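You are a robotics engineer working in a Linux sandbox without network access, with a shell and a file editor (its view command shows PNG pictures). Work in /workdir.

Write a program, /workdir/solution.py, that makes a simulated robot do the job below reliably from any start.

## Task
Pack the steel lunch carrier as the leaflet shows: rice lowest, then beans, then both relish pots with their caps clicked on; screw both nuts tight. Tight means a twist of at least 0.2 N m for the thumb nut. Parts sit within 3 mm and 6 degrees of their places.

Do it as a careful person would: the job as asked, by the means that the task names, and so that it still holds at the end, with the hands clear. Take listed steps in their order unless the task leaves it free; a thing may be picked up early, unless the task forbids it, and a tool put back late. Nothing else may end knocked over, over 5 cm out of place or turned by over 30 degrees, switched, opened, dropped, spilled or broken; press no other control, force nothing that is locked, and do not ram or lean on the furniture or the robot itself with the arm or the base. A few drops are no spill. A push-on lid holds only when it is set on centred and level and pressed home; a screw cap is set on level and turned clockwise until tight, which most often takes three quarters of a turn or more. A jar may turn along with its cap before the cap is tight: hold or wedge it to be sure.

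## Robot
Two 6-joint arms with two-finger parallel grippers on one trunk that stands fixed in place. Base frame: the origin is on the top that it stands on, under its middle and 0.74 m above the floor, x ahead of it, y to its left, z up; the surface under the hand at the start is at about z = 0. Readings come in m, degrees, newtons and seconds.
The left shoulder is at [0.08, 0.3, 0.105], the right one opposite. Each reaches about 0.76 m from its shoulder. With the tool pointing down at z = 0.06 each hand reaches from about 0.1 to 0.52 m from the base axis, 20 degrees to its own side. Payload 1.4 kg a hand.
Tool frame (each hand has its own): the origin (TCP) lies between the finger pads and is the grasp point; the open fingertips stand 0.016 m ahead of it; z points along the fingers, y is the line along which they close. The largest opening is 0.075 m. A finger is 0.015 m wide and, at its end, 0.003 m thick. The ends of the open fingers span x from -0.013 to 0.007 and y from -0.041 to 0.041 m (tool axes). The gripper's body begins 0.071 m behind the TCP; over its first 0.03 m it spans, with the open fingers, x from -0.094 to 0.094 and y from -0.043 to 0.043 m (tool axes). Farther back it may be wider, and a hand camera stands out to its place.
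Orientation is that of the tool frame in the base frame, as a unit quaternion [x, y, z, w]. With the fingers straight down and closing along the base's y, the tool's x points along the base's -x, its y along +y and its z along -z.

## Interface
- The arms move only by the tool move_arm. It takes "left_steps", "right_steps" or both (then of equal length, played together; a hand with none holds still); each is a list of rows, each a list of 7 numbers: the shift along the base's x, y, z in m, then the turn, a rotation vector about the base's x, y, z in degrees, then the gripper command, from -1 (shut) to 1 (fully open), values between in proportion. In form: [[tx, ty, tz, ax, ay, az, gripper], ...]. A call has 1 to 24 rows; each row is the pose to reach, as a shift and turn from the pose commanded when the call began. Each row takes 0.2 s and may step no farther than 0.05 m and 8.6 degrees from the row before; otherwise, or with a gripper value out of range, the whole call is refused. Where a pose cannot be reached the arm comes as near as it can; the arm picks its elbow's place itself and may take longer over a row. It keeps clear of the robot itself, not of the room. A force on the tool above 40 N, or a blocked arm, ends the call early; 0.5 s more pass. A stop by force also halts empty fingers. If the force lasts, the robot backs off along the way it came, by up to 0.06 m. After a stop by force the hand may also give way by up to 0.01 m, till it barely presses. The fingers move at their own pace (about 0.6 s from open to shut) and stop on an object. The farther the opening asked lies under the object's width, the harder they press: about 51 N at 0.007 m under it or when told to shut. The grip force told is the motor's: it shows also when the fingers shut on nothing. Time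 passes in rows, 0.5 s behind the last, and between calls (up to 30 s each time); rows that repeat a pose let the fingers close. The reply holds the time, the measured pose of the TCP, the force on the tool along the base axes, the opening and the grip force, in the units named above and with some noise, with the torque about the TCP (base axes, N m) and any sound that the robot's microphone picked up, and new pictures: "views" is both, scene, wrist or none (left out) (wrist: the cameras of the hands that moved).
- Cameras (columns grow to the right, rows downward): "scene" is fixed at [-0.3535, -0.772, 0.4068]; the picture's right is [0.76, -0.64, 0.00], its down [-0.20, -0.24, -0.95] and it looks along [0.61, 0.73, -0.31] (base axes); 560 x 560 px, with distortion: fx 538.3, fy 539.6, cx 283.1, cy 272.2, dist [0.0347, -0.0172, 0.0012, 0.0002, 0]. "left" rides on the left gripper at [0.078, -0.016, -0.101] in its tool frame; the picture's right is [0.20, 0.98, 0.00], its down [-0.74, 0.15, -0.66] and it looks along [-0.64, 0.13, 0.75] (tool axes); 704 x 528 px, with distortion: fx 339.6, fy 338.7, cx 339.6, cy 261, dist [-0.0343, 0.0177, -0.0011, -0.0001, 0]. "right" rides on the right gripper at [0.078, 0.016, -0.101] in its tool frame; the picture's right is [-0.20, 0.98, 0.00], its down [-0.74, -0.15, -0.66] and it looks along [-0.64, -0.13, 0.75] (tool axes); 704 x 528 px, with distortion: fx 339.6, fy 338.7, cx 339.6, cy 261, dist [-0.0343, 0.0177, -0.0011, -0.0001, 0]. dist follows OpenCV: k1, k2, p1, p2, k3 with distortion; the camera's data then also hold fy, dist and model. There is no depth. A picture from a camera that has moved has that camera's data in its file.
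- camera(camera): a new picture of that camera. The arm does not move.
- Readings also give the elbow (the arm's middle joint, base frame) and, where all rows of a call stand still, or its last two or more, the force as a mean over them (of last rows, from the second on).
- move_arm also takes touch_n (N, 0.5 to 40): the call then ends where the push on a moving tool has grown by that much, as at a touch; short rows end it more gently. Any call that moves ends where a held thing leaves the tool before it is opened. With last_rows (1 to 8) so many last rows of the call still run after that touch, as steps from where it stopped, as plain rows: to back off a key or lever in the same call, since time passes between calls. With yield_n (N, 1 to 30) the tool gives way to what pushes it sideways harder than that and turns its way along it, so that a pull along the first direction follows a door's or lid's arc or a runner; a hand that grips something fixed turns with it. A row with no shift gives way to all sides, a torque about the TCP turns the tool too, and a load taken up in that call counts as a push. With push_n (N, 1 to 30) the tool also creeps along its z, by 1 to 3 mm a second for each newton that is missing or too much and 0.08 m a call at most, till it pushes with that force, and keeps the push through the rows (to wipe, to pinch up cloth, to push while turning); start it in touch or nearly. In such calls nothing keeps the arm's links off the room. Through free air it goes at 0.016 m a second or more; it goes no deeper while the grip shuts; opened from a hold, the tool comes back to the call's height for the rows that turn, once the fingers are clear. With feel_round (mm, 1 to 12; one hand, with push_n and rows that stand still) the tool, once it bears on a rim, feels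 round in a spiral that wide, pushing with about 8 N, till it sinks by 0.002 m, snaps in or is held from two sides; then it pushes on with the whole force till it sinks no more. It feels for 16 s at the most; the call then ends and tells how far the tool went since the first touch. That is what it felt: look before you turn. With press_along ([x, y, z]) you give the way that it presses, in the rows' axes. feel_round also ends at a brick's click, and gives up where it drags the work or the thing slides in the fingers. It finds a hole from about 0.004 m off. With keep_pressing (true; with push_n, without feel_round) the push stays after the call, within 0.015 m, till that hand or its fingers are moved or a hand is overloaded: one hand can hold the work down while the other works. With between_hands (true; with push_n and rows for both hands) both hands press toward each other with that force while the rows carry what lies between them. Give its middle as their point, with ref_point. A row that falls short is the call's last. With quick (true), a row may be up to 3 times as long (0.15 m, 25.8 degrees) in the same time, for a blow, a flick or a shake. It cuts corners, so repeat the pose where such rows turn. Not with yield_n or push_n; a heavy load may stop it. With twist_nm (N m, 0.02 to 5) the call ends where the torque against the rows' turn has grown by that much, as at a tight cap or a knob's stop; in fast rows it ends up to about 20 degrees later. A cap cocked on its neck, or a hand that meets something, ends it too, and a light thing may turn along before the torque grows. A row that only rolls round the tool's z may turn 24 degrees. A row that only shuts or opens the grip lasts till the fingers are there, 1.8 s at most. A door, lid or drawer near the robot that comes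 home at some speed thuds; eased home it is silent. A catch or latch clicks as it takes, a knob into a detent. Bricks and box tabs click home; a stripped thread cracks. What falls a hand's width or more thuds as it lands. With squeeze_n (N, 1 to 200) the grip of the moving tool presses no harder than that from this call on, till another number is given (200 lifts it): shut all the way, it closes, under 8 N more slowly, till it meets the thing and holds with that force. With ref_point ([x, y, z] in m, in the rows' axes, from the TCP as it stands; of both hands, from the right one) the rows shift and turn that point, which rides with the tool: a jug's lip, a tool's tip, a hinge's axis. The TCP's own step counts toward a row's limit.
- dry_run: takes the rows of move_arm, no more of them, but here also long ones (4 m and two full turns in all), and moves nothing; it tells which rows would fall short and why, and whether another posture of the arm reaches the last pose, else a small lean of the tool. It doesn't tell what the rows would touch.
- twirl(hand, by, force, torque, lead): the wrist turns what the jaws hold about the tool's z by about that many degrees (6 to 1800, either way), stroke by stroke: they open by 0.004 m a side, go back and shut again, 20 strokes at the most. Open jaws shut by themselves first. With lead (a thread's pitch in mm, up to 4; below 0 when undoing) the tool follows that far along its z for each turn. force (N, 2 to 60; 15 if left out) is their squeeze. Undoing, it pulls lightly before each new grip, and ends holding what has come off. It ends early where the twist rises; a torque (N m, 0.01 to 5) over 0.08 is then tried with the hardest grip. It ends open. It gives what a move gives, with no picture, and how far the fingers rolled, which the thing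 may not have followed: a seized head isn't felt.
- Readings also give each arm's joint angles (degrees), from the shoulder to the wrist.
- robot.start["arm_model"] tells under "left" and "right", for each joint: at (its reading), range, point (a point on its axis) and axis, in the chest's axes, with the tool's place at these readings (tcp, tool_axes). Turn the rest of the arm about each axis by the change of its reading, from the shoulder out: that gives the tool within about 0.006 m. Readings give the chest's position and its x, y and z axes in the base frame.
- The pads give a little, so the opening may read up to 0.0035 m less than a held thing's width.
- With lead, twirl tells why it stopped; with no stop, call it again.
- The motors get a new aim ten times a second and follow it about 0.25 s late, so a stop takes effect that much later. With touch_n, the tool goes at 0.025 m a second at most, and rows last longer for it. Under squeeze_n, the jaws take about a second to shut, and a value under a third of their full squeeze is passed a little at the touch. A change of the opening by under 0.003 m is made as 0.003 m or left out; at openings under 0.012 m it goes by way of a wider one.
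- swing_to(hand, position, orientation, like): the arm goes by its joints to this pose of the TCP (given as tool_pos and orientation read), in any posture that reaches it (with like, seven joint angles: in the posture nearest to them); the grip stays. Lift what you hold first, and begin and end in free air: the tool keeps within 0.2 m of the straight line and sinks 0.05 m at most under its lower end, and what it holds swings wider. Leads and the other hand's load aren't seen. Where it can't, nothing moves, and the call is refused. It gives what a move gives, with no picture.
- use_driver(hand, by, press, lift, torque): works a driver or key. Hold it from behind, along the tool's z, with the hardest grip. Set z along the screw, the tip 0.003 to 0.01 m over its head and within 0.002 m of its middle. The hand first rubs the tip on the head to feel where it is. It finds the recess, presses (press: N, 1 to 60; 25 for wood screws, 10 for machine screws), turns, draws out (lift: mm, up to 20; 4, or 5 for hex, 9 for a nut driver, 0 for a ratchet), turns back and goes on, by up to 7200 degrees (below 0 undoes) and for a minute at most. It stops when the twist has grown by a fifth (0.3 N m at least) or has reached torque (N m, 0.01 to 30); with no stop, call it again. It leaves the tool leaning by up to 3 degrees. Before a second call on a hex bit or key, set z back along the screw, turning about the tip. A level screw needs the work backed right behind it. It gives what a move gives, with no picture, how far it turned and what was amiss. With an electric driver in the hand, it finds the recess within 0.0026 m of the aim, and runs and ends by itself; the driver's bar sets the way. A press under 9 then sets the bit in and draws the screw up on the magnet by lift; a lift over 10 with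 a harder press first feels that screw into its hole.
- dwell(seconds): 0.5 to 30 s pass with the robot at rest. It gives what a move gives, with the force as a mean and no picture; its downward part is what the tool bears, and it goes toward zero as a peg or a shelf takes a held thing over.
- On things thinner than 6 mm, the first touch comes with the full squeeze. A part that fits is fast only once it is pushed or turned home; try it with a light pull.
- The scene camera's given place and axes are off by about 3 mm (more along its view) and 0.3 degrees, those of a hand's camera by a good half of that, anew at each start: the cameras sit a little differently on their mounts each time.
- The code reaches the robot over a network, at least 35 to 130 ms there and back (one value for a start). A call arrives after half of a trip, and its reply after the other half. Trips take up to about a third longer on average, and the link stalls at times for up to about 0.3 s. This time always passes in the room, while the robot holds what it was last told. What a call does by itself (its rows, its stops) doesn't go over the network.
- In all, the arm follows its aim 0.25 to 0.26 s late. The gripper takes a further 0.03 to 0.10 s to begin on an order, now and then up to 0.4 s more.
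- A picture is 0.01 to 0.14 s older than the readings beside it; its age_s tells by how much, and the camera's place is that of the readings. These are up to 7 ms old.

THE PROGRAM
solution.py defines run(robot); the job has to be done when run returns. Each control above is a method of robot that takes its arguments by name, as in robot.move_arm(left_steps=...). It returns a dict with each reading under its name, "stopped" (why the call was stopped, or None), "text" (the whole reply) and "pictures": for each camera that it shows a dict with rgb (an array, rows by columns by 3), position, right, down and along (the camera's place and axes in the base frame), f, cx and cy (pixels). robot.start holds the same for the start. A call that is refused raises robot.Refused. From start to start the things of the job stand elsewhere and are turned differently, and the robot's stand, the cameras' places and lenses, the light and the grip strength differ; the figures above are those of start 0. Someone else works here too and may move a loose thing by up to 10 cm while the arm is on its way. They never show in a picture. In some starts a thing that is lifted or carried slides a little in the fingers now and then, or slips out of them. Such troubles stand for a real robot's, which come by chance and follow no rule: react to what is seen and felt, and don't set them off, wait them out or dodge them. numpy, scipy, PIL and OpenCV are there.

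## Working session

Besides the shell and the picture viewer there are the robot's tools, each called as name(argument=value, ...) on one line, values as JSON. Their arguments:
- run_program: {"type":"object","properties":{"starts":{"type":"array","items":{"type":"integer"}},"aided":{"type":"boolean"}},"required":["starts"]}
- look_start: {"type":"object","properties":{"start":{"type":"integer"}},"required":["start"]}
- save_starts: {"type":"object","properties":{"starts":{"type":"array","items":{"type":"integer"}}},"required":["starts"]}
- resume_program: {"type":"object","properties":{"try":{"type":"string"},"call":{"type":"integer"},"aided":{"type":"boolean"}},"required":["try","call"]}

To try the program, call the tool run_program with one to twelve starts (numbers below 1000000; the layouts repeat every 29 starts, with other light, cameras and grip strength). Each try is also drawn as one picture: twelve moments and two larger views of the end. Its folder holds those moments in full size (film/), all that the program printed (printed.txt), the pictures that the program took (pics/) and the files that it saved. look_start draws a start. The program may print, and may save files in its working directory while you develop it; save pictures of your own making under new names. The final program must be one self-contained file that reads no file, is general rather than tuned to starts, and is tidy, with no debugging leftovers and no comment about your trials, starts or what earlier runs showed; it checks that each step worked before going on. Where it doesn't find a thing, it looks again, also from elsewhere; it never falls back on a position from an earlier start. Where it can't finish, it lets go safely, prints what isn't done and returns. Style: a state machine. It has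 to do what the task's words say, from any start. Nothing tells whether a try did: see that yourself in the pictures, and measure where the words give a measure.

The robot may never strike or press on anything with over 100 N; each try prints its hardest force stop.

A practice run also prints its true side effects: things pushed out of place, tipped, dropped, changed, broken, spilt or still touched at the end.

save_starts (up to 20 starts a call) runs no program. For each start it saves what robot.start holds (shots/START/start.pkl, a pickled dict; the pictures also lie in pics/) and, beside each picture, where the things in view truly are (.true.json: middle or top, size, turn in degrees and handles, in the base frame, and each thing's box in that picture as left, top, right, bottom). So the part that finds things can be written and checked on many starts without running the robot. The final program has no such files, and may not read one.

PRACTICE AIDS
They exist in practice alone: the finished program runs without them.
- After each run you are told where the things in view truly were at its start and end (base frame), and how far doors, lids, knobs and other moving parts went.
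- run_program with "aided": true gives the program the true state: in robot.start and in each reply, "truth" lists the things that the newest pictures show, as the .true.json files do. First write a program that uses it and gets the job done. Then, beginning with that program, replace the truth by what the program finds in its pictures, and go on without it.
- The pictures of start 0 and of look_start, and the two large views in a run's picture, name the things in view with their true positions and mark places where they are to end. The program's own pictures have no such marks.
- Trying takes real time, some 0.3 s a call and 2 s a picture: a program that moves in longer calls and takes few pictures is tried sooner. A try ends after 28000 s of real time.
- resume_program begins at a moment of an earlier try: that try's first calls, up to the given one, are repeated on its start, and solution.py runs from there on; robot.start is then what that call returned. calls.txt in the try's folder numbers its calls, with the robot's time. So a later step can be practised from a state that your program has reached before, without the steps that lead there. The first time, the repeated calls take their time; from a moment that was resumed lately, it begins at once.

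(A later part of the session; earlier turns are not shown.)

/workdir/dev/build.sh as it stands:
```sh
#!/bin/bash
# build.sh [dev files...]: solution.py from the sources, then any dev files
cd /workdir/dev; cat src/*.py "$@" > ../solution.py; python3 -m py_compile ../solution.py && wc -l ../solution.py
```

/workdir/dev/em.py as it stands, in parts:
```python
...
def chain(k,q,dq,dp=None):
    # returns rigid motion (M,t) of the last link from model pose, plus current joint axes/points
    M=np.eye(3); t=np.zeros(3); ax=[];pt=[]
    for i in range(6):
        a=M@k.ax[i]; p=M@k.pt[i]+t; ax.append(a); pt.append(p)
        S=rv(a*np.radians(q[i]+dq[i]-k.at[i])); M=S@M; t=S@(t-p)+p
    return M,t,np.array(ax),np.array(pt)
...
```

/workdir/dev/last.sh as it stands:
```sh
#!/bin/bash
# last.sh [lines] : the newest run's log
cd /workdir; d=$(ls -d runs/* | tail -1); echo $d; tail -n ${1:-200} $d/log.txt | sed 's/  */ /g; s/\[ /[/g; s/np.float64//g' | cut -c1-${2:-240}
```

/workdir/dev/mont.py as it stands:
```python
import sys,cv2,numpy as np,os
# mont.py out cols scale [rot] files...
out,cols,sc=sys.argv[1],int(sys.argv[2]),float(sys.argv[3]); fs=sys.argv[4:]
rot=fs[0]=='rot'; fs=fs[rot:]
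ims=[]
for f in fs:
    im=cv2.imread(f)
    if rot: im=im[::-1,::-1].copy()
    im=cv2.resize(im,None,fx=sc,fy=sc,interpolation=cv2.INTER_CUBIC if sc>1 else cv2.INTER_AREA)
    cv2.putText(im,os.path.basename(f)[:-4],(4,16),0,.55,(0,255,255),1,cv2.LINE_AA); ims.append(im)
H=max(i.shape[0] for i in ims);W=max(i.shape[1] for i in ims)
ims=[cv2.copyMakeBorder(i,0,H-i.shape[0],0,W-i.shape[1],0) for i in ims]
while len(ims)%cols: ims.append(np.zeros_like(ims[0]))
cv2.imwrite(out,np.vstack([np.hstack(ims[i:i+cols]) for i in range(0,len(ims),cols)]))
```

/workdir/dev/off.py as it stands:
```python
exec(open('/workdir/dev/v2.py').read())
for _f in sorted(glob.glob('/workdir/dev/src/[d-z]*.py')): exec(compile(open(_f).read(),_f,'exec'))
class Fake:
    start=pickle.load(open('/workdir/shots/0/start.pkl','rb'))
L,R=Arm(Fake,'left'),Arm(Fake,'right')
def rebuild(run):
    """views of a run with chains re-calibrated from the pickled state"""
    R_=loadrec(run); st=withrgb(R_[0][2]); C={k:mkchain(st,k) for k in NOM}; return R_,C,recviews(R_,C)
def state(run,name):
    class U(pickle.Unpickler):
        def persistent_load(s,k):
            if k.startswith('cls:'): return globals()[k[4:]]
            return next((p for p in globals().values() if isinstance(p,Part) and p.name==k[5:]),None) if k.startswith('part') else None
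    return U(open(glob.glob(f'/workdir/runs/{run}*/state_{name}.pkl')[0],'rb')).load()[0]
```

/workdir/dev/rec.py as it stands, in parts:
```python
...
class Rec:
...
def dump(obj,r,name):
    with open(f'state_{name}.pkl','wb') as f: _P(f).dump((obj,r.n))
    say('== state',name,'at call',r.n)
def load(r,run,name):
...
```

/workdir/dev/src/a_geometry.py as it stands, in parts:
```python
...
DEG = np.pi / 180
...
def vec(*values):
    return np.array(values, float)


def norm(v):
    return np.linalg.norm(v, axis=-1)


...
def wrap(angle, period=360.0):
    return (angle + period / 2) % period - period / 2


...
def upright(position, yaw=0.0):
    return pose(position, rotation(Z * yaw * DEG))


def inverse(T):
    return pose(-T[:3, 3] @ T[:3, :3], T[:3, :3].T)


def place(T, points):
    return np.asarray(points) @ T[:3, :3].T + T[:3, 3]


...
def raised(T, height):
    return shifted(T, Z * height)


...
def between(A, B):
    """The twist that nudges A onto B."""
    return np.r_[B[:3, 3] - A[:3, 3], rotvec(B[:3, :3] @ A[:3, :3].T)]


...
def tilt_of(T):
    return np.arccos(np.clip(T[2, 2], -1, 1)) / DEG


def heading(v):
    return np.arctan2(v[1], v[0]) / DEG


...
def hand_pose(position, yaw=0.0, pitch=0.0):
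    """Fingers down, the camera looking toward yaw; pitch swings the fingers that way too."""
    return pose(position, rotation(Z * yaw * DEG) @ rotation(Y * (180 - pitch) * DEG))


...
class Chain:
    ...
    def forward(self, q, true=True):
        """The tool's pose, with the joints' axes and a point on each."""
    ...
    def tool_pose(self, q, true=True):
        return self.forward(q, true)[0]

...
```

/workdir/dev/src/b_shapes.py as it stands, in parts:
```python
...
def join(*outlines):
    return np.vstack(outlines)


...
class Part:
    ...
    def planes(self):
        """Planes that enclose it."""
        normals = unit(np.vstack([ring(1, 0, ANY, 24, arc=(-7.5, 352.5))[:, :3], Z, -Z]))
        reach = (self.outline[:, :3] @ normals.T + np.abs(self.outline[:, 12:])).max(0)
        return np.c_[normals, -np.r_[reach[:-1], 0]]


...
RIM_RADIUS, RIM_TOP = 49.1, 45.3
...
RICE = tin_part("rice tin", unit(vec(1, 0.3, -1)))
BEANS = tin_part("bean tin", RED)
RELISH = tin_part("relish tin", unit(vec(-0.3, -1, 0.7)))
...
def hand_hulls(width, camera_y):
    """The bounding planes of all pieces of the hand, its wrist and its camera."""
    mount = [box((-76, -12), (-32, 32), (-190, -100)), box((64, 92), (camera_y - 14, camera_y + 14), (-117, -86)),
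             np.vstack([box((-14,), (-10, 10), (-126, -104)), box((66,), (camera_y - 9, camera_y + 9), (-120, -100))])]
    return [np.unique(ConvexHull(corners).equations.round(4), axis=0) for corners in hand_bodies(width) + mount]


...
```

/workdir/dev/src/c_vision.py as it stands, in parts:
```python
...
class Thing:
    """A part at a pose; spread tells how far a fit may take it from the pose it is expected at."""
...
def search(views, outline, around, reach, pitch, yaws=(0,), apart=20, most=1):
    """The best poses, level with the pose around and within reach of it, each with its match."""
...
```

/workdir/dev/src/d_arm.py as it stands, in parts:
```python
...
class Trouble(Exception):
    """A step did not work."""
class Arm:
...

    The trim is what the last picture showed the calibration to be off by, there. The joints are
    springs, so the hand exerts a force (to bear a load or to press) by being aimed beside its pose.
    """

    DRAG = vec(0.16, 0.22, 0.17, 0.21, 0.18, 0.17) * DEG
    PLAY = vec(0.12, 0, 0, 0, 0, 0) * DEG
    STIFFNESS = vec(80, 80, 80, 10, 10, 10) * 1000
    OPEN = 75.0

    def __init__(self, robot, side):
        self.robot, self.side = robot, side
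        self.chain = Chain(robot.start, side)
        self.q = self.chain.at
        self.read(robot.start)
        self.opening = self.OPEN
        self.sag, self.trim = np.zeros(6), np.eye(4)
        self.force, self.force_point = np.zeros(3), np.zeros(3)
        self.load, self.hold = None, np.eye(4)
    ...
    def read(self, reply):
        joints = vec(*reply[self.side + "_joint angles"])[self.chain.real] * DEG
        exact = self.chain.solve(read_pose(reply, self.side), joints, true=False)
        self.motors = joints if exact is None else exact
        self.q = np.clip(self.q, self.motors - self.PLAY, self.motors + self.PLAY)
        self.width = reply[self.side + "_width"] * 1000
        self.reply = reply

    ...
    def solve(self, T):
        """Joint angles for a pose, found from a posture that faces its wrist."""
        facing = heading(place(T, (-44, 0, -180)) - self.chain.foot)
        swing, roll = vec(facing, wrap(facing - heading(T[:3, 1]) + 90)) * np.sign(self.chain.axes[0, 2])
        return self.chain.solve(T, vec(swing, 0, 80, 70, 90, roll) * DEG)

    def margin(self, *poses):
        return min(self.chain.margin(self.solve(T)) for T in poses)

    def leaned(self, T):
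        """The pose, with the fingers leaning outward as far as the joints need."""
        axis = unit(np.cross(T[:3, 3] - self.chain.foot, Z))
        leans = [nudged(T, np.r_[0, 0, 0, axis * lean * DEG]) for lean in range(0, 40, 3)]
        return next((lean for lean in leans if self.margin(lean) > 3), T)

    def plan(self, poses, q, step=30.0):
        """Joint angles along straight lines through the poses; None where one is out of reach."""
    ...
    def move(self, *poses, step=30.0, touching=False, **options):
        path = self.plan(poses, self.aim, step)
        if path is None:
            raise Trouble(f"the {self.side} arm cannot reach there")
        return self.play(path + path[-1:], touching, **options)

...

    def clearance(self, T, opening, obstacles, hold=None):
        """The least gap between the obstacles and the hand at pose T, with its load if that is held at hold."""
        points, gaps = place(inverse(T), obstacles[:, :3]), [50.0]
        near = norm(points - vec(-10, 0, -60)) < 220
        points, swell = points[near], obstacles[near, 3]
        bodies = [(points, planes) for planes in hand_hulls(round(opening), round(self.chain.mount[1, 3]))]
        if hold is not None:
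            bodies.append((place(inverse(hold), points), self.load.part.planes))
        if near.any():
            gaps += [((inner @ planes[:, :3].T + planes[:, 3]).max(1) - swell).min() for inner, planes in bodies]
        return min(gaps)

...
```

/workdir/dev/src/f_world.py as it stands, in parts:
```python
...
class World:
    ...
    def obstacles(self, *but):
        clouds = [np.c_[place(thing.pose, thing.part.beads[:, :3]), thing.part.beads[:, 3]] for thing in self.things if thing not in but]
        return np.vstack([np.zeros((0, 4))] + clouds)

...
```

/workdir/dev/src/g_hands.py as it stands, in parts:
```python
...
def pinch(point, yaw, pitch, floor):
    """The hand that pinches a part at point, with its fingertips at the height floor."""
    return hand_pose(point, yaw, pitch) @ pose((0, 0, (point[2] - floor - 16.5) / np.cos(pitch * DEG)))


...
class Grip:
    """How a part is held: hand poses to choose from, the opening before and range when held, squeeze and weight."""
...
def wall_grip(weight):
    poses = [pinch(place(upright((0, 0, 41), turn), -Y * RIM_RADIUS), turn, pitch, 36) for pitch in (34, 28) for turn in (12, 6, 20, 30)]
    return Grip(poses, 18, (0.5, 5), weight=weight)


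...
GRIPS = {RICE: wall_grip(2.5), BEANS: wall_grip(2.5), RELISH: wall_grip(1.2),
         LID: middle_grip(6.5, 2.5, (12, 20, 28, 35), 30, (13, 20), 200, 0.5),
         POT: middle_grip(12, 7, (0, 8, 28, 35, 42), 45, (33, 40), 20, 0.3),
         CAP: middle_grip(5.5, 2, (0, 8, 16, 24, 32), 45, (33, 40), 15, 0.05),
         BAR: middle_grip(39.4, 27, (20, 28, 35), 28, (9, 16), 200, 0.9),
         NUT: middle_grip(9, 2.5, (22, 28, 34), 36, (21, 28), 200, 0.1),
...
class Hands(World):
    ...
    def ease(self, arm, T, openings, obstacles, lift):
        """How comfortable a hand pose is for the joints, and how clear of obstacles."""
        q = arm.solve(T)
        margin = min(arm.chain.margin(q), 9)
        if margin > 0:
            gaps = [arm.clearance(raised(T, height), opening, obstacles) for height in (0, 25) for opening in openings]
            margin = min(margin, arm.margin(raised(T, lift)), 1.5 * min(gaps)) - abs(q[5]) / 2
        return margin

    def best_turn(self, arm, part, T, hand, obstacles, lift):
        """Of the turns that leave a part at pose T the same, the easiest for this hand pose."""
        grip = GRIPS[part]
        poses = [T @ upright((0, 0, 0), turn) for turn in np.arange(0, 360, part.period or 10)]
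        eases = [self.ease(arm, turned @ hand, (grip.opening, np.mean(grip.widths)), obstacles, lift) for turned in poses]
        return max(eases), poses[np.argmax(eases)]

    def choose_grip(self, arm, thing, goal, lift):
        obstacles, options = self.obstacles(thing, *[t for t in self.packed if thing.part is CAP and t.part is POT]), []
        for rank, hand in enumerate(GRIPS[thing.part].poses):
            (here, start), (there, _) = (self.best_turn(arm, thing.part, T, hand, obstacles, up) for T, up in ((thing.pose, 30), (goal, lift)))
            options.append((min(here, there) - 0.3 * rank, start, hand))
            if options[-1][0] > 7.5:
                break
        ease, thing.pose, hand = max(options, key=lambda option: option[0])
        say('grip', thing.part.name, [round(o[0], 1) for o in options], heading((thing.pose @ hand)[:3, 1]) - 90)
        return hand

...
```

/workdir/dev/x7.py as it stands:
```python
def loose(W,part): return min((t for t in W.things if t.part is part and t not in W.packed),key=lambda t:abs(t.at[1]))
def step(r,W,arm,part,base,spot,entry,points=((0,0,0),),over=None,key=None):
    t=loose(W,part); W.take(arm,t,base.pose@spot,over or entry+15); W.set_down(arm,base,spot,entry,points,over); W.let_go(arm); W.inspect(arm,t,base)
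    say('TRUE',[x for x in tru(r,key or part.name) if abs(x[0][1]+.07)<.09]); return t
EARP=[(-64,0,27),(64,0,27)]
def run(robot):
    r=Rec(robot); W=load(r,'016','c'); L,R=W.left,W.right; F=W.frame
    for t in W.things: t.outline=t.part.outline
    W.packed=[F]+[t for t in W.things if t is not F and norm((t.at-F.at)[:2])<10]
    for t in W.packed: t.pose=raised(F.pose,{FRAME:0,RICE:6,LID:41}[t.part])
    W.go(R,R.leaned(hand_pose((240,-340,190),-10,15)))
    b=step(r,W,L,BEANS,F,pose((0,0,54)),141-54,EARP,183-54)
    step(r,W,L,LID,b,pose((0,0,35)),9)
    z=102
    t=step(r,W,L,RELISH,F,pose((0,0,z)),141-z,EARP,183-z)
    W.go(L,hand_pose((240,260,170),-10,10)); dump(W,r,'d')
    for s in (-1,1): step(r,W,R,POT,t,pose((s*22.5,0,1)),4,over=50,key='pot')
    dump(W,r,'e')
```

```bash
cd /workdir; cat > /tmp/s1.py <<'E'
exec(open('/workdir/dev/off.py').read())
import re
o=pickle.load(open(sorted(glob.glob('/workdir/runs/*/dry.pkl'))[-1],'rb'))
rows=[]
def gap(A,C,P):
    p=place(inverse(C),P); return np.array([(p@pl[:,:3].T+pl[:,3]).max(1) for pl in hand_hulls(75,round(A.chain.mount[1,3]))]).min(0)
for side,q,C,txt in o:
    A=L if side=='left' else R; T,ax,pt=A.chain.forward(q,False)
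    bad='short' in txt; sh=float(re.search(r'short by ([\d.]+)',txt).group(1))*1000 if bad else 0
    f=A.chain.foot
    rows.append((bad,sh,gap(A,C,f+Z*np.linspace(0,60,5)[:,None]).min(),gap(A,C,pt[1:2]).min(),gap(A,C,np.linspace(pt[1],pt[2],14)[2:]).min(),gap(A,C,Z*np.linspace(0,300,16)[:,None]).min(),*C[:3,3],*(q/DEG)))
r=np.array(rows); np.save('/tmp/r.npy',r)
import itertools
best=[]
for a,b,c,d in itertools.product(range(30,100,5),range(30,100,5),range(20,80,5),(10,20,30,40)):
    m=(r[:,2:6]-[a,b,c,d]).min(1); best.append((((m>0)&(r[:,0]>0)).sum()*3+((m<0)&(r[:,0]==0)).sum(),a,b,c,d))
best.sort(); print(best[:5]); m=(r[:,2:6]-best[0][1:]).min(1)
print(r[(m>0)&(r[:,0]>0)][:,1:].round()); print(((m<0)&(r[:,0]==0)).sum(), np.sort(m[r[:,0]==0])[:40].round())
E
python3 /tmp/s1.py
```

```text
[(np.int64(53), 30, 45, 25, 10), (np.int64(53), 35, 45, 25, 10), (np.int64(53), 40, 45, 25, 10), (np.int64(53), 45, 45, 25, 10), (np.int64(53), 50, 45, 25, 10)]
[[  33.   78.   49.   54.  297.  120.  472.   54.  -70.  -22.  137.   51.   87.  -13.]
 [ 109.   62.   52.   63.   74.  120.  139.   37.   75.  -39.  152.   42.  101.   24.]
 [  24.   89.   47.   51.   89.  167.  136.  101.   52.  -42.  141.   46.   81.  -12.]
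 [  15.  150.  112.   91.   29.  115.  -73.   27.   86.   -4.  131.   54.  117.   92.]
 [   6.   91.   48.   55.  209.  171. -440.  129.  -55.  -47.  136.   54.   84.   -9.]
 [   8.  194.  157.  109.   12.  115.  -21.   85.   81.   -0.  113.   60.  108.   70.]
 [   4.  172.  136.  103.   19.  140.  -63.   77.   86.   -5.  122.   64.  127.   93.]]
32 [-20. -15. -15. -14. -14. -13. -13. -12. -12. -11.  -9.  -9.  -7.  -6.  -5.  -5.  -5.  -5.  -5.  -5.  -4.  -4.  -4.  -4.  -3.  -2.  -2.  -2.  -1.  -1.  -0.  -0.   0.   0.   0.   1.   2.   2.   3.   3.]
```

```bash
cd /workdir/dev; python3 - <<'E'
s=open('src/d_arm.py').read()
a=s.index("    def clearance(")
s=s[:a]+'''    def clearance(self, q, opening, obstacles, hold=None):
        """The least gap from the hand, and its load if that is held at hold, to the obstacles and the robot's body."""
        T, _, joints = self.chain.forward(q)
        body = np.c_[np.linspace(joints[1], joints[2], 8), [50] + 7 * [24]]
        beads = np.vstack([obstacles, body, self.POST])
        points = place(inverse(T), beads[:, :3])
        near = norm(points - vec(-10, 0, -60)) < 170 + beads[:, 3]
        bodies = [(points[near], planes) for planes in hand_hulls(round(opening), round(self.chain.mount[1, 3]))]
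        if hold is not None:
            bodies.append((place(inverse(hold), points[near]), self.load.part.planes))
        return min(((inner @ planes[:, :3].T + planes[:, 3]).max(1) - beads[near, 3]).min(initial=50) for inner, planes in bodies)

    def travel(self, goal, obstacles, room=12.0):
        """Go to a pose by the lowest way that keeps clear of the obstacles."""
        self.trim = np.eye(4)
        if self.margin(goal) < 0.3:
            raise Trouble(f"the {self.side} arm cannot reach there")
        gap = functools.partial(self.clearance, opening=max(self.width, self.opening), obstacles=obstacles,
                                hold=self.hold if self.load else None)
        ends = [(self.pose, gap(self.q)), (goal, gap(self.solve(goal)))]

        def free(q):
            at = self.chain.tool_pose(q)[:2, 3]
            return gap(q) >= min([room] + [least - 2 for T, least in ends if norm(T[:2, 3] - at) < 25])

        for height in range(0, 300, 20):
            stops = [self.leaned(raised(T, height - T[2, 3])) for T, _ in ends if T[2, 3] < height]
            way = self.plan(stops + [goal], self.aim, 12) if stops or not height else None
            if way and all(map(free, way)):
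                return self.move(*stops, goal)
        raise Trouble(f"the {self.side} arm has no free way there")
'''
s=s.replace("    OPEN = 75.0\n","    OPEN = 75.0\n    POST = np.array([(0, 0, z, 30) for z in range(0, 300, 30)])\n")
open('src/d_arm.py','w').write(s)
s=open('src/g_hands.py').read()
a=s.index("        q = arm.solve(T)"); b=s.index("    def best_turn")
s=s[:a]+'''        ease = 9.0
        for height in (0, 25, lift):
            q = arm.solve(raised(T, height))
            ease = min(ease, arm.chain.margin(q))
            if ease < -6:
                return -np.inf
            ease = min(ease, *[1.5 * arm.clearance(q, opening, obstacles) for opening in openings])
        return ease - abs(q[5]) / 2

'''+s[b:]
s=s.replace("for pitch in (34, 28) for turn","for pitch in (28, 34, 23) for turn")
open('src/g_hands.py','w').write(s)
s=open('x7.py').read()
s=s.replace("    z=102\n","    z=102; dump(W,r,'c2')\n")
open('x7.py','w').write(s)
E
cat > /tmp/e3.py <<'E'
exec(open('/workdir/dev/off.py').read())
say=print
W=state('016','c'); L,R=W.left,W.right; F=W.frame
for t in W.things: t.outline=t.part.outline
W.packed=[]
W.things=[t for t in W.things if t is F or norm((t.at-F.at)[:2])>10]
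for p,y,z in ((RICE,314,6),(BEANS,184,54),(RELISH,444,102)):
  for x in (165,205,255):
    W2=W.things; W.things=[F]; t=Thing(p,upright((x,y,8))); t0=time.time(); W.choose_grip(L,t,raised(F.pose,z),183-z); W.things=W2
print(time.time()-t0)
E
python3 /tmp/e3.py | sed 's/np.float64//g'; ./build.sh rec.py x7.py
```

```text
grip rice tin [-inf, -inf, -inf, (-6.0), -inf, -inf, -inf, -inf, (-5.2), -inf, -inf, -inf] 12.0
grip rice tin [(-1.9), -inf, (-3.3), (-6.0), (4.9), -inf, (1.3), (-1.1), (-4.0), -inf, -inf, -inf] 12.0
grip rice tin [(-1.9), (1.2), (-3.3), (-6.0), (4.9), (-1.2), (1.3), (-1.1), (-4.0), (-1.0), -inf, -inf] 12.0
grip bean tin [(8.3)] 12.0
grip bean tin [(8.4)] 12.0
grip bean tin [(8.5)] 12.0
grip relish tin [-inf, -inf, -inf, -inf, -inf, -inf, -inf, -inf, -inf, -inf, -inf, -inf] 12.0
grip relish tin [-inf, -inf, -inf, -inf, -inf, -inf, -inf, -inf, -inf, -inf, -inf, (1.5)] 30.000000000000014
grip relish tin [(8.9)] 12.0
0.013851404190063477
1208 ../solution.py
```

```bash
cd /workdir/dev; python3 - <<'E'
s=open('src/d_arm.py').read()
s=s.replace("[50] + 7 * [24]","[46] + 7 * [22]")
open('src/d_arm.py','w').write(s)
s=open('src/g_hands.py').read()
a=s.index("    poses = [pinch(place(upright"); b=s.index("    return Grip(poses, 18")
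s=s[:a]+'''    poses = [pinch(place(upright((0, 0, 41), side * turn), -side * Y * RIM_RADIUS), side * turn, pitch, 36)
             for side in (1, -1) for pitch in (28, 34, 40) for turn in (12, 0, 24, -12)]
'''+s[b:]
s=s.replace("- 0.3 * rank","- 0.1 * rank")
open('src/g_hands.py','w').write(s)
E
cat > /tmp/e3.py <<'E'
exec(open('/workdir/dev/off.py').read())
say=print
W=state('016','c'); L,R=W.left,W.right; F=W.frame
G=GRIPS[RICE].poses; f=lambda l:' '.join('%3.0f'%max(x,-9) for x in l)
print(' '*22,f([wrap(heading(h[:3,1])-90) for h in G]).replace('-9','-T')); print(' '*22,f([180-tilt_of(h) for h in G]))
for y in (314,184,444):
  for x in (165,205,255):
    print('%-22s'%f'pick {x} {y}',f([W.best_turn(L,RICE,upright((x,y,8)),h,np.zeros((0,4)),30)[0] for h in G]))
for z in (6,54,102):
  for x,yaw in ((172,-105),(172,-77),(262,-105),(262,-77)):
    F.pose=upright((x,-80,0),yaw); W.things=[F]
    print('%-22s'%f'goal {x} {yaw} {z}',f([W.best_turn(L,RICE,raised(F.pose,z),h,W.obstacles(),183-z)[0] for h in G]))
E
python3 /tmp/e3.py
```

```text
                        12   0  24  -T  12   0  24  -T  12   0  24  -T  -T   0  -T  12  -T   0  -T  12  -T   0  -T  12
                        28  28  28  28  34  34  34  34  40  40  40  40  28  28  28  28  34  34  34  34  40  40  40  40
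pick 165 314            -4  -9  -5  -9  -9  -9  -9  -9  -9  -9  -9  -9  -9  -9  -6  -9  -9  -9  -9  -9  -9  -9  -9  -9
pick 205 314             9  -9   9  -9   9  -9   9  -9   9  -9   9  -9   2  -9   9  -9   2  -9   9  -9   1  -9   8  -9
pick 255 314             9  -9   9  -9   9  -9   9  -9   9  -9   9  -9   9  -9   9  -9   9  -9   9  -9   9  -9   9  -9
pick 165 184             8   8   8   9   8   8   8   8   8   8   8   8  -9  -3  -9  -9  -9  -9  -9  -9  -9  -9  -9  -9
pick 205 184             8   9   8   9   8   8   8   9   8   8   8   9  -9   9  -9   9  -9   9  -9   9  -9   9  -9  -2
pick 255 184             9   9   8   9   8   9   8   9   8   9   8   9   9   9   9   9  -6   9   7   9  -9   9  -3   9
pick 165 444            -9   3  -9  -3  -9  -2  -9  -9  -9  -9  -9  -9   8   8   8   9   8   8   8   8   8   8   8   8
pick 205 444            -9   3  -9   9  -9   3  -9   7  -9   3  -9   4   8   9   8   9   8   8   8   9   8   8   8   9
pick 255 444             9   9   9   9   2   9   9   9  -9   4   8   9   8   9   8   9   8   9   8   9   8   9   8   9
goal 172 -105 6         -2   3  -2   1   6  -4   2  -9   9  -4   9  -9  -9   0  -9   1   0  -5  -9  -9   9  -5  -9  -9
goal 172 -77 6          -2   3  -9   1   6  -4  -9  -9   9  -4  -9  -9  -2   3  -3   1   6  -4   1  -9   9  -4   9  -9
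goal 262 -105 6         -2   3  -2  -3   6  -5   2  -9   9  -5   9  -9  -9  -9  -9  -9  -9  -9  -9  -9  -9  -5  -9  -9
goal 262 -77 6          -2   3  -2   1   6  -4   1  -9   9  -4   9  -9  -9   2  -9   1   6  -4  -9  -9   9  -4   9  -9
goal 172 -105 54         9   9   9   7   9   7   9   5   9  -4   9  -9  -9   0  -9   8   0   7  -9   5   9  -4  -9  -9
goal 172 -77 54          9   9  -9   9   9   7  -9   5   9  -4  -9  -9   9   9   3   9   9   7   9   5   9  -4   9  -9
goal 262 -105 54         9   4   9  -3   9   7   9   4   9  -4   9  -9  -9  -9  -9  -9  -9  -9  -9   5  -9  -4  -9  -9
goal 262 -77 54          9   9   7   9   9   7   9   5   9  -4   9  -9  -9   2  -9   9   9   7  -9   5   9  -4   9  -9
goal 172 -105 102        9   9   9   7   9   9   9   9   9   9   9   9  -9   0  -9   8   0   9  -9   9   9   9  -9   9
goal 172 -77 102         9   9  -9   9   9   9  -9   9   9   9  -9   9   9   9   3   9   9   9   9   9   9   9   9   9
goal 262 -105 102        9   4   9  -3   9   9   9   4   9   9   9   9  -9  -9  -9  -9  -9  -9  -9   5  -9   3  -9   9
goal 262 -77 102         9   9   7   9   9   9   9   9   9   9   9   9  -9   2  -9   9   9   9  -9   9   9   9   9   9
```

```bash
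cd /workdir/dev; sed -i 's/if options\[-1\]\[0\] > 7.5:/if min(here, there) > 5.5:/' src/g_hands.py; sed -i "s/say('grip', thing.part.name, .*/say('grip', thing.part.name, len(options), ease, 180 - tilt_of(hand), wrap(heading((thing.pose @ hand)[:3, 1]) - 90))/" src/g_hands.py; ./build.sh rec.py x7.py
```

```text
1209 ../solution.py
```

resume_program(try="016_start3", call=87, aided=true)

```text
start 3: the program crashed; ended at 281 s after 106 calls; force stops 0; side effects: none; picture: runs/024_start3/film.png
truly, at the start (base frame, m): lunch carrier frame middle [0.196, -0.071, 0.084], turned -105.0 degrees; rice tin middle [0.205, 0.314, 0.031], turned 0.0 degrees; dished tin lid middle [0.363, 0.444, 0.015], turned 180.0 degrees; bean tin middle [0.205, 0.184, 0.031], turned 0.0 degrees; dished tin lid middle [0.363, 0.314, 0.015], turned 180.0 degrees; relish tin middle [0.205, 0.444, 0.031], turned 0.0 degrees; dished tin lid middle [0.363, 0.184, 0.015], turned 180.0 degrees; relish pot middle [0.163, -0.226, 0.02], turned 179.0 degrees; relish pot middle [0.162, -0.294, 0.02], turned 179.0 degrees; carrying bar middle [0.292, -0.273, 0.032], turned -91.0 degrees; red lunch spoon middle [0.321, -0.363, 0.078], turned -91.0 degrees; blue lunch fork middle [0.321, -0.413, 0.077], turned -91.0 degrees; relish pot cap middle [0.231, -0.227, 0.013], turned 179.0 degrees; thumb nut middle [0.161, -0.401, 0.016], turned 179.0 degrees; relish pot cap middle [0.23, -0.295, 0.013], turned 179.0 degrees; thumb nut middle [0.229, -0.402, 0.016], turned 179.0 degrees
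truly, at the end (base frame, m): lunch carrier frame middle [0.196, -0.071, 0.084], turned -105.0 degrees; rice tin middle [0.182, -0.067, 0.029], turned -104.0 degrees; dished tin lid middle [0.363, 0.444, 0.015], turned 180.0 degrees; bean tin middle [0.181, -0.067, 0.077], turned -105.0 degrees; dished tin lid middle [0.182, -0.067, 0.096], turned 125.0 degrees; relish tin middle [0.182, -0.066, 0.125], turned -104.0 degrees; dished tin lid middle [0.182, -0.068, 0.048], turned 170.0 degrees; relish pot middle [0.187, -0.044, 0.117], turned -114.0 degrees; relish pot middle [0.162, -0.294, 0.02], turned 179.0 degrees; carrying bar middle [0.292, -0.273, 0.032], turned -91.0 degrees; red lunch spoon middle [0.321, -0.363, 0.078], turned -91.0 degrees; blue lunch fork middle [0.321, -0.413, 0.077], turned -91.0 degrees; relish pot cap middle [0.231, -0.227, 0.013], turned 179.0 degrees; thumb nut middle [0.161, -0.401, 0.016], turned 179.0 degrees; thumb nut middle [0.229, -0.402, 0.016], turned 179.0 degrees; large green board middle [0.275, 0.314, 0.004], turned -90.0 degrees
Traceback (most recent call last):
  File "solution.py", line 1208, in run
    for s in (-1,1): step(r,W,R,POT,t,pose((s*22.5,0,1)),4,over=50,key='pot')
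                     ~~~~^^^^^^^^^^^^^^^^^^^^^^^^^^^^^^^^^^^^^^^^^^^^^^^^^^^^
  File "solution.py", line 1194, in step
    t=loose(W,part); W.take(arm,t,base.pose@spot,over or entry+15); W.set_down(arm,base,spot,entry,points,over); W.let_go(arm); W.inspect(arm,t,base)
                     ~~~~~~^^^^^^^^^^^^^^^^^^^^^^^^^^^^^^^^^^^^^^^
  File "solution.py", line 1072, in take
    self.go(arm, raised(thing.pose @ hand, 30))
    ~~~~~~~^^^^^^^^^^^^^^^^^^^^^^^^^^^^^^^^^^^^
  File "solution.py", line 891, in go
    if not arm.travel(goal, self.obstacles(arm.load)):
           ~~~~~~~~~~^^^^^^^^^^^^^^^^^^^^^^^^^^^^^^^^
  File "solution.py", line 789, in travel
    raise Trouble(f"the {self.side} arm has no free way there")
<run_path>.Trouble: the right arm has no free way there
```

```bash
cd /workdir; dev/last.sh 200 200 | tail -n +32; ls $(ls -d runs/* | tail -1) | tr '\n' ' '
```

```text
placed lid 0.76 [0.37 0.34 1.19 -0.04 0.01 0. ]
TRUE [([0.182, -0.067, 0.096], 125.0, 0, [0.089, 0.102]), ([0.181, -0.068, 0.048], 170.0, 0, [0.041, 0.054])]
== state c2 at call 145
grip relish tin 2 6.58 28.0 -0.18
pre 0.73 [-0.65 -0. 0. -0. 0. 0.09] [0.16 0. -0.65 0.19 -0.37 -0.01]
shut 2.9 51.0 [-0.15 -0.24 -0.87 -0.13 0.13 0.06]
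lifted [1.1 -0.32 -1.02 0.04 -0.43 0.06] [0.02 0.19 -0.46 0.64 0.14 0.01]
 load 0.74 [-2.05 -1.03 -0.28 0.22 0.54 2.83] 2.9
over -107.46 [0.66 -0.01 0.01 0.98 -0.09 -0.22] [0.04 -0.2 0.15 -0.03 -0.14 0.11]
 load 0.76 [-0.71 -0.68 -0.93 -1.82 1.13 2.66] 2.5
 carrier 0.06 [-0.05 0.3 -0. 0. -0. 0.13] [0.03 -0.17 0.05 -0.17 0.27 -0.01]
set [-0.06 -0.18 -0.66 0.13 -0.23 -0.53]
in [-0.41 -0. -2.07 -0.19 -0.06 -2.68] [1. -2.2 -0.6]
rest [-0.64 -0.2 0.61 -0.45 -0.25 1.45] [1.1 -2.1 3.4]
 carrier 0.2 [0.17 -0.05 -0. -0. -0. -0.08] [-0.09 0.03 0.03 0.02 0.09 -0. ]
placed relish tin 0.76 [-0.52 -0.36 0.72 -0.21 -0.03 0.2 ]
TRUE [([0.182, -0.067, 0.125], -104.0, 0, [0.102, 0.148])]
== state d at call 171
grip relish pot 5 -5.53 8.0 4.32
pre 0.85 [0.07 0.1 0. -0. -0. 0.07] [-0.02 -0.02 -0.03 0.03 0.03 -0. ]
shut 36.7 16.7 [-1.15 -0.77 -1.6 -0.26 0.94 0.14]
lifted [1.07 0.68 -0.32 -0.29 0.45 0.02] [-0.07 -0.45 0.08 0.06 -0.01 -0.23]
 load 0.68 [0.76 -1.08 -1.17 -0.62 -0.6 -0. ] 36.7
over 75.23 [1.07 0.73 0.8 ] [-0.04 0.21 -0.18 0.01 0.01 -0.06]
 load 0.7 [-0.16 0.23 -0.05 0.42 0.28 0. ] 36.7
 carrier 0.23 [-0.87 1.33 -0. -0. -0. -0.71] [0.49 -0.75 1.02 0.16 0.61 0.03]
set [-0.55 0.34 6.83]
in [0.25 -0.02 13.48] [-0.8 -2.9 20.7]
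 carrier 0.25 [0.21 1.09 -0. -0. -0. 0.09] [-0.12 -0.61 0.82 0.42 0.4 -0.02]
placed relish pot 0.64 [-0.35 -0.16 2.8 -0.89 0.89 0. ]
TRUE [([0.187, -0.044, 0.117], -114.0, 0, [0.105, 0.13])]
grip relish pot 5 -inf 0.0 90.01
calls.txt film film.png log.txt p102.jpg p110.jpg p122.jpg p126.jpg p135.jpg p145.jpg p149.jpg p160.jpg p170.jpg p174.jpg p183.jpg p193.jpg p91.jpg pics printed.txt rec.pkl solution.py state_c2.pkl state_d.pkl 
```

```bash
cd /workdir/dev; cat > x9.py <<'E'
def run(robot):
    r=Rec(robot); W=load(r,'024','d'); A=W.right; out=[]
    for p in ((151,-292,31),(152,-224,31)):
      for pitch in (-20,-10,0,10,20,30,40):
        for yaw in range(-150,151,10):
            T=hand_pose(p,yaw,pitch); q=A.solve(T)
            if A.chain.margin(q)<1: continue
            C=A.chain.tool_pose(q,true=False); tw=between(A.command,C)
            d=robot.dry_run(right_steps=[[*map(float,np.r_[tw[:3]/1000,tw[3:]/DEG]),.2]])
            out.append((p,pitch,yaw,q,C,d['text'],A.clearance(q,45,np.zeros((0,4)))))
    pickle.dump(out,open('dry.pkl','wb'))
E
./build.sh rec.py x9.py; cd ..; python3 dev/mont.py /tmp/m.png 2 0.7 runs/024_start3/p{160,170,183,193}.jpg
```

```text
1202 ../solution.py
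```

resume_program(try="024_start3", call=171)

```text
start 3: the program ran to its end; ended at 274 s after 326 calls; force stops 1, the hardest at 45 N; side effects: none; picture: runs/025_start3/film.png
truly, at the start (base frame, m): lunch carrier frame middle [0.196, -0.071, 0.084], turned -105.0 degrees; rice tin middle [0.205, 0.314, 0.031], turned 0.0 degrees; dished tin lid middle [0.363, 0.444, 0.015], turned 180.0 degrees; bean tin middle [0.205, 0.184, 0.031], turned 0.0 degrees; dished tin lid middle [0.363, 0.314, 0.015], turned 180.0 degrees; relish tin middle [0.205, 0.444, 0.031], turned 0.0 degrees; dished tin lid middle [0.363, 0.184, 0.015], turned 180.0 degrees; relish pot middle [0.163, -0.226, 0.02], turned 179.0 degrees; relish pot middle [0.162, -0.294, 0.02], turned 179.0 degrees; carrying bar middle [0.292, -0.273, 0.032], turned -91.0 degrees; red lunch spoon middle [0.321, -0.363, 0.078], turned -91.0 degrees; blue lunch fork middle [0.321, -0.413, 0.077], turned -91.0 degrees; relish pot cap middle [0.231, -0.227, 0.013], turned 179.0 degrees; thumb nut middle [0.161, -0.401, 0.016], turned 179.0 degrees; relish pot cap middle [0.23, -0.295, 0.013], turned 179.0 degrees; thumb nut middle [0.229, -0.402, 0.016], turned 179.0 degrees
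truly, at the end (base frame, m): lunch carrier frame middle [0.196, -0.071, 0.084], turned -105.0 degrees; rice tin middle [0.182, -0.067, 0.029], turned -104.0 degrees; dished tin lid middle [0.363, 0.444, 0.015], turned 180.0 degrees; bean tin middle [0.182, -0.068, 0.077], turned -105.0 degrees; dished tin lid middle [0.182, -0.068, 0.096], turned 125.0 degrees; relish tin middle [0.221, 0.377, 0.031], turned -5.0 degrees; dished tin lid middle [0.181, -0.068, 0.048], turned 170.0 degrees; relish pot middle [0.163, -0.226, 0.02], turned 179.0 degrees; relish pot middle [0.162, -0.294, 0.02], turned 179.0 degrees; carrying bar middle [0.292, -0.273, 0.032], turned -91.0 degrees; red lunch spoon middle [0.321, -0.363, 0.078], turned -91.0 degrees; blue lunch fork middle [0.321, -0.413, 0.077], turned -91.0 degrees; relish pot cap middle [0.231, -0.227, 0.013], turned 179.0 degrees; relish pot cap middle [0.23, -0.295, 0.013], turned 179.0 degrees; thumb nut middle [0.229, -0.402, 0.016], turned 179.0 degrees; small green board middle [0.247, -0.317, 0.019], turned -91.0 degrees
```

```bash
cd /workdir; python3 - <<'E'
import pickle,glob,re,collections
o=pickle.load(open(sorted(glob.glob('/workdir/runs/*/dry.pkl'))[-1],'rb'))
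d=collections.defaultdict(list)
for p,pitch,yaw,q,C,t,g in o: d[p,pitch].append('%d:%s%.0f'%(yaw,'X' if 'short' in t else '',g))
for k,v in d.items(): print(k,' '.join(v))
E
```

```text
((151, -292, 31), -20) -150:X-53 -140:X-55 -130:X-49 -120:X-40 -110:X-33 -100:X-28 -90:X-26 -80:X-28 -70:X-20 -60:X-10 -50:-4 -40:4 -30:-6 -20:-6 -10:-5 0:X-14 10:X-14 20:X-15 30:X-15 40:X-11 50:X-14 60:X-15 70:X-19 80:X-28 90:X-26 100:X-28 110:X-33 120:X-39 130:X-48 140:X-55 150:X-53
((151, -292, 31), -10) -150:X-58 -140:X-57 -130:X-52 -120:X-42 -110:X-35 -100:X-31 -90:X-28 -80:X-28 -70:X-28 -60:X-18 -50:-14 -40:-4 -30:-7 -20:-18 -10:X-18 0:X-19 10:X-23 20:X-26 30:X-20 40:X-21 50:X-23 60:X-17 70:X-29 80:X-28 90:X-28 100:X-30 110:X-35 120:X-42 130:X-51 140:X-57 150:X-58
((151, -292, 31), 0) -140:X-47 -130:X-47 -120:X-44 -110:X-38 -100:X-33 -90:X-31 -80:X-30 -70:X-32 -60:X-28 -50:X-20 -40:X-15 -30:-8 -20:-19 -10:X-30 0:X-30 10:X-33 20:X-30 30:X-30 40:X-27 50:X-20 60:X-27 70:X-33 80:X-30 90:X-31 100:X-33 110:X-37 120:X-44 130:X-47 140:X-47
((151, -292, 31), 10) -120:X-41 -110:X-38 -100:X-34 -90:X-33 -80:X-33 -70:X-35 -60:X-38 -50:X-28 -40:X-27 -30:X-20 -20:X-21 -10:X-30 0:X-31 10:X-30 20:X-27 30:X-23 40:X-26 50:X-28 60:X-37 70:X-35 80:X-33 90:X-33 100:X-34 110:X-37 120:X-41 130:X-47
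((151, -292, 31), 20) -100:X-33 -90:X-33 -80:X-34 -70:X-37 -60:X-43 -50:X-36 -40:X-34 -30:X-32 -20:X-29 -10:X-31 0:X-31 10:X-31 20:X-30 30:X-32 40:X-34 50:X-36 60:X-43 70:X-38 80:X-34 90:X-33 100:X-33 110:X-35
((151, -292, 31), 30) -70:X-37 -60:X-44 -50:X-44 -40:X-38 -30:X-43 -20:X-41 -10:X-41 0:X-41 10:X-41 20:X-41 30:X-43 40:X-38 50:X-43 60:X-44 70:X-38 80:X-33 90:X-30
((151, -292, 31), 40) -50:X-51 -40:X-46 -30:X-47 -20:X-45 -10:X-47 10:X-47 20:X-45 30:X-46 40:X-46 50:X-51 60:X-42
((152, -224, 31), -20) -150:X-47 -120:X-46 -110:X-48 -100:X-44 -90:X-31 -80:X-19 -70:X-12 -60:X-18 -50:X-16 -40:-14 -30:-9 -20:6 -10:13 0:18 10:5 20:2 30:4 40:4 50:X4 60:X1 70:X-3 80:X-4 90:X-3 100:X4 110:X-11 120:X-14 130:X-17 140:X-18 150:X-12
((152, -224, 31), -10) -110:X-59 -100:X-45 -90:X-32 -80:X-21 -70:X-18 -60:X-21 -50:X-18 -40:-17 -30:-19 -20:-3 -10:4 0:16 10:4 20:-11 30:-14 40:X-14 50:X-14 60:X-15 70:X-16 80:X-15 90:X-4 100:X-5 110:X-19 120:X-17 130:X-19 140:X-20 150:X-18
((152, -224, 31), 0) -90:X-31 -80:X-24 -70:X-24 -60:X-22 -50:X-20 -40:X-20 -30:X-23 -20:-13 -10:-2 0:5 10:3 20:-12 30:X-28 40:X-30 50:X-30 60:X-30 70:X-30 80:X-17 90:X-6 100:X-15 110:X-23 120:X-20 130:X-20 140:X-22 150:X-24
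((152, -224, 31), 10) -80:X-27 -70:X-23 -60:X-20 -50:X-20 -40:X-22 -30:X-20 -20:X-18 -10:-11 0:-6 10:1 20:X-13 30:X-28 40:X-44 50:X-44 60:X-43 70:X-31 80:X-19 90:X-12 100:X-18 110:X-21 120:X-22 130:X-20 140:X-20 150:X-23
((152, -224, 31), 20) -60:X-17 -50:X-19 -40:X-22 -30:X-17 -20:X-21 -10:X-22 0:-18 10:-11 20:X-15 30:X-29 40:X-41 50:X-41 60:X-39 70:X-30 80:X-22 90:X-23 100:X-20 110:X-17 120:X-22 130:X-19 140:X-17 150:X-18
((152, -224, 31), 30) -40:X-21 -30:X-14 -20:X-22 -10:X-32 0:X-24 10:-26 20:X-22 30:X-32 40:X-44 50:X-49 60:X-40 70:X-26 80:X-24 90:X-31 100:X-21 110:X-15 120:X-22 130:X-17
((152, -224, 31), 40) -20:X-22 -10:X-33 0:X-36 10:X-37 20:X-35 30:X-39 40:X-48 50:X-54 60:X-42 70:X-36 80:X-36 90:X-32 100:X-21 110:X-13
```

View /tmp/m.png

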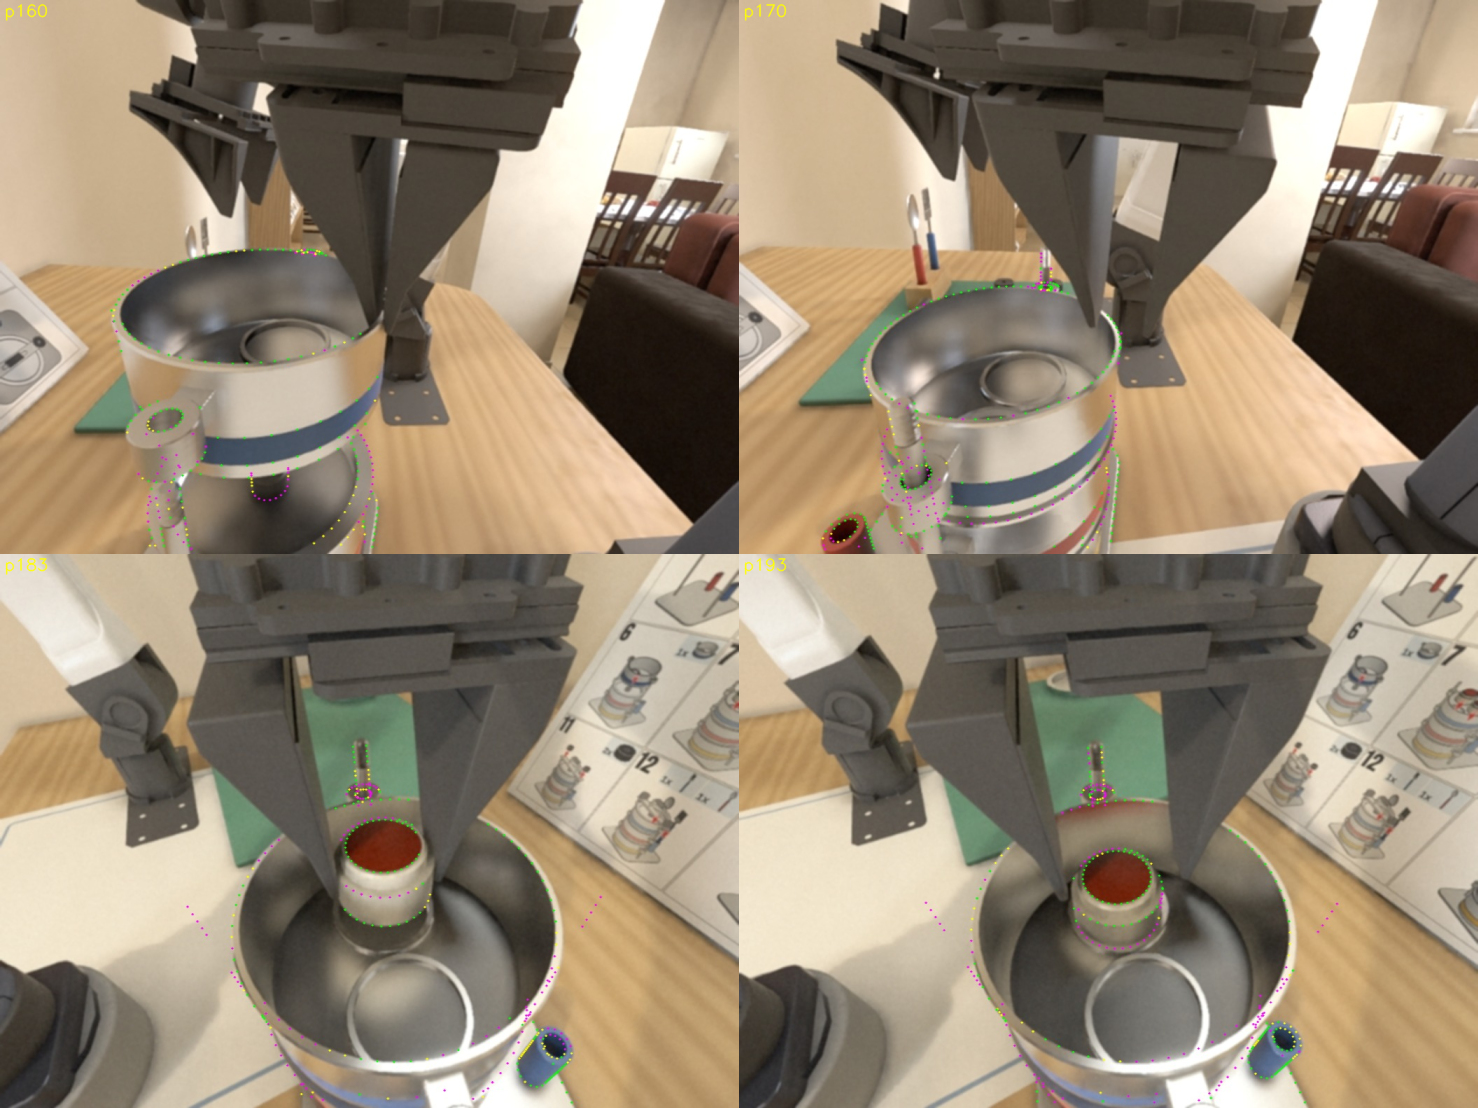

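```bash
cd /workdir; cat > /tmp/s2.py <<'E'
exec(open('/workdir/dev/off.py').read())
import re
D=[]
for side,q,C,t in pickle.load(open('/workdir/runs/023_start3/dry.pkl','rb')): D.append((side,q,C,t,37))
for p,pitch,yaw,q,C,t,g in pickle.load(open('/workdir/runs/025_start3/dry.pkl','rb')): D.append(('right',q,C,t,45))
F=[];y=[]
for side,q,C,t,op in D:
    if 'another posture' in t: continue
    A=L if side=='left' else R; T,ax,pt=A.chain.forward(q,False); f=A.chain.foot
    H=hand_hulls(op,round(A.chain.mount[1,3])); groups=[H[:2],H[2:10],H[10:11],H[11:12],H[12:13]]
    targets=[f+Z*np.linspace(0,60,5)[:,None],pt[1:2],np.linspace(pt[1],pt[2],14)[2:],Z*np.linspace(0,300,16)[:,None]]
    F.append([min((place(inverse(C),P)@pl[:,:3].T+pl[:,3]).max(1).min() for pl in g) for g in groups for P in targets]); y.append('short' in t)
F=np.array(F); y=np.array(y); np.savez('/tmp/f.npz',F=F,y=y)
print(len(y),y.sum()); print('good min (body,fingers,wrist,camera,bracket x foot,shoulder,upper,post)'); S=np.sort(F[~y],0)
for k in (0,2,6): print(S[k].reshape(5,4).round())
for k in (0,2,6):
    m=(F-S[k]).min(1); print(k,'bad unexplained',(m[y]>0).sum(),np.sort(m[y])[::-1][:12].round(),'good lost',(m[~y]<0).sum(), np.bincount((F-S[k]).argmin(1)[y],minlength=20).reshape(5,4).tolist())
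E
python3 /tmp/s2.py
```

```text
981 404
good min (body,fingers,wrist,camera,bracket x foot,shoulder,upper,post)
[[57. 31. 38. 35.]
 [50. 33. 44. 20.]
 [74. 49. 56. 25.]
 [50. 25. 21. -2.]
 [56. 41. 42. 15.]]
[[57. 38. 50. 41.]
 [54. 35. 53. 32.]
 [77. 56. 68. 31.]
 [53. 31. 27. 10.]
 [66. 44. 44. 19.]]
[[63. 41. 54. 48.]
 [59. 40. 58. 46.]
 [83. 64. 73. 42.]
 [59. 34. 30. 15.]
 [70. 48. 48. 28.]]
0 bad unexplained 76 [23. 22. 18. 17. 17. 16. 14. 14. 13. 13. 12. 11.] good lost 0 [[61, 15, 0, 0], [12, 99, 6, 0], [22, 14, 0, 2], [19, 29, 23, 0], [12, 63, 24, 3]]
2 bad unexplained 38 [17. 16. 12. 11. 11. 10. 10.  8.  8.  7.  6.  6.] good lost 26 [[14, 36, 7, 0], [15, 63, 16, 2], [17, 54, 7, 3], [11, 37, 27, 1], [25, 47, 21, 1]]
6 bad unexplained 14 [14. 13. 10.  9.  8.  7.  7.  4.  4.  3.  2.  1.] good lost 62 [[8, 17, 4, 0], [9, 51, 17, 12], [6, 102, 9, 3], [26, 32, 27, 1], [19, 40, 20, 1]]
```

```bash
cd /workdir; cat > /tmp/s3.py <<'E'
exec(open('/workdir/dev/off.py').read())
from scipy.optimize import minimize
D=[]
for side,q,C,t in pickle.load(open('/workdir/runs/023_start3/dry.pkl','rb')): D.append((side,q,C,t,37))
for p,pitch,yaw,q,C,t,g in pickle.load(open('/workdir/runs/025_start3/dry.pkl','rb')): D.append(('right',q,C,t,45))
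D=[d for d in D if 'another posture' not in d[3]]
y=np.array(['short' in d[3] for d in D]); Cs=np.array([d[2] for d in D]); sg=np.array([1 if d[0]=='right' else -1 for d in D]); op=np.array([d[4] for d in D])
PT=np.array([(L if d[0]=='left' else R).chain.forward(d[1],False)[2] for d in D]); foot=PT[:,0]*[1,1,0]
ax1=np.array([(L if d[0]=='left' else R).chain.forward(d[1],False)[1][1] for d in D])
def seg(P,a,b):
    d=(b-a)[:,None]; t=np.clip(((P-a[:,None])*d).sum(-1)/(d*d).sum(-1),0,1); return norm(P-a[:,None]-t[...,None]*d)
# spheres on the hand: x,y,z,r (mirrored in y unless camera)
x0=np.r_[0,25,-70,10, -45,30,-75,15, -90,25,-60,10, -44,0,-130,30, 78,16,-101,5, 0,28,-10,5, -44,0,-185,35,  45,15, 35,28, 50, 30]
def gap(x):
    s=x[:28].reshape(7,4); P=np.vstack([s[:,:3],s[[0,1,2,5],:3]*[1,-1,1]]); r=np.r_[s[:,3],s[[0,1,2,5],3]]
    P=np.einsum('nij,nkj->nki',Cs[:,:3,:3],P[None]*np.c_[np.ones(len(y)),sg,np.ones(len(y))][:,None])+Cs[:,None,:3,3]
    rs,hs,ru,_,rf,rp=x[28:]
    G=np.stack([seg(P,PT[:,1]-hs*ax1,PT[:,1]+hs*ax1+1e-6)-rs,seg(P,PT[:,1],PT[:,2])-ru,seg(P,foot,foot+Z*60)-rf,seg(P,0*foot,0*foot+Z*300)-rp],-1)-r[None,:,None]
    return G.reshape(len(y),-1)
def loss(x):
    G=gap(x); g=-np.log(np.exp(-G/2).sum(1))*2; return np.logaddexp(0,np.where(y,g,-g)/3).sum()+((x-x0)**2).sum()/400
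x=minimize(loss,x0,method='L-BFGS-B',options=dict(maxiter=80)).x; g=gap(x).min(1)
print(x[:28].reshape(7,4).round(),x[28:].round()); print('bad',np.sort(g[y])[::-1][:16].round()); print('good',np.sort(g[~y])[:16].round()); print(np.bincount(gap(x).argmin(1)[y],minlength=44).reshape(11,4))
E
python3 /tmp/s3.py
```

```text
[[ -10.   52.  -59.    9.]
 [ -44.   36.  -75.   21.]
 [ -90.   25.  -60.   10.]
 [ -36.    0. -128.   38.]
 [  77.   24.  -99.   10.]
 [  -3.   30.  -11.    1.]
 [ -46.    1. -184.   33.]] [58. -0. 43. 28. 50. 19.]
bad [ 9.  7.  6.  5.  5.  4.  4.  4.  2.  0. -0. -0. -1. -1. -1. -1.]
good [-14. -12. -10.  -9.  -5.  -3.  -3.  -2.  -1.  -1.  -1.  -0.  -0.  -0.   0.   0.]
[[ 77   0   0   0]
 [ 17   0   0   0]
 [  0   0   1   0]
 [ 19   0   0   0]
 [141  18   6   5]
 [  4   0   0   0]
 [  0   0   0   0]
 [ 69   0   0   0]
 [ 42   0   0   0]
 [  0   0   0   0]
 [  5   0   0   0]]
```

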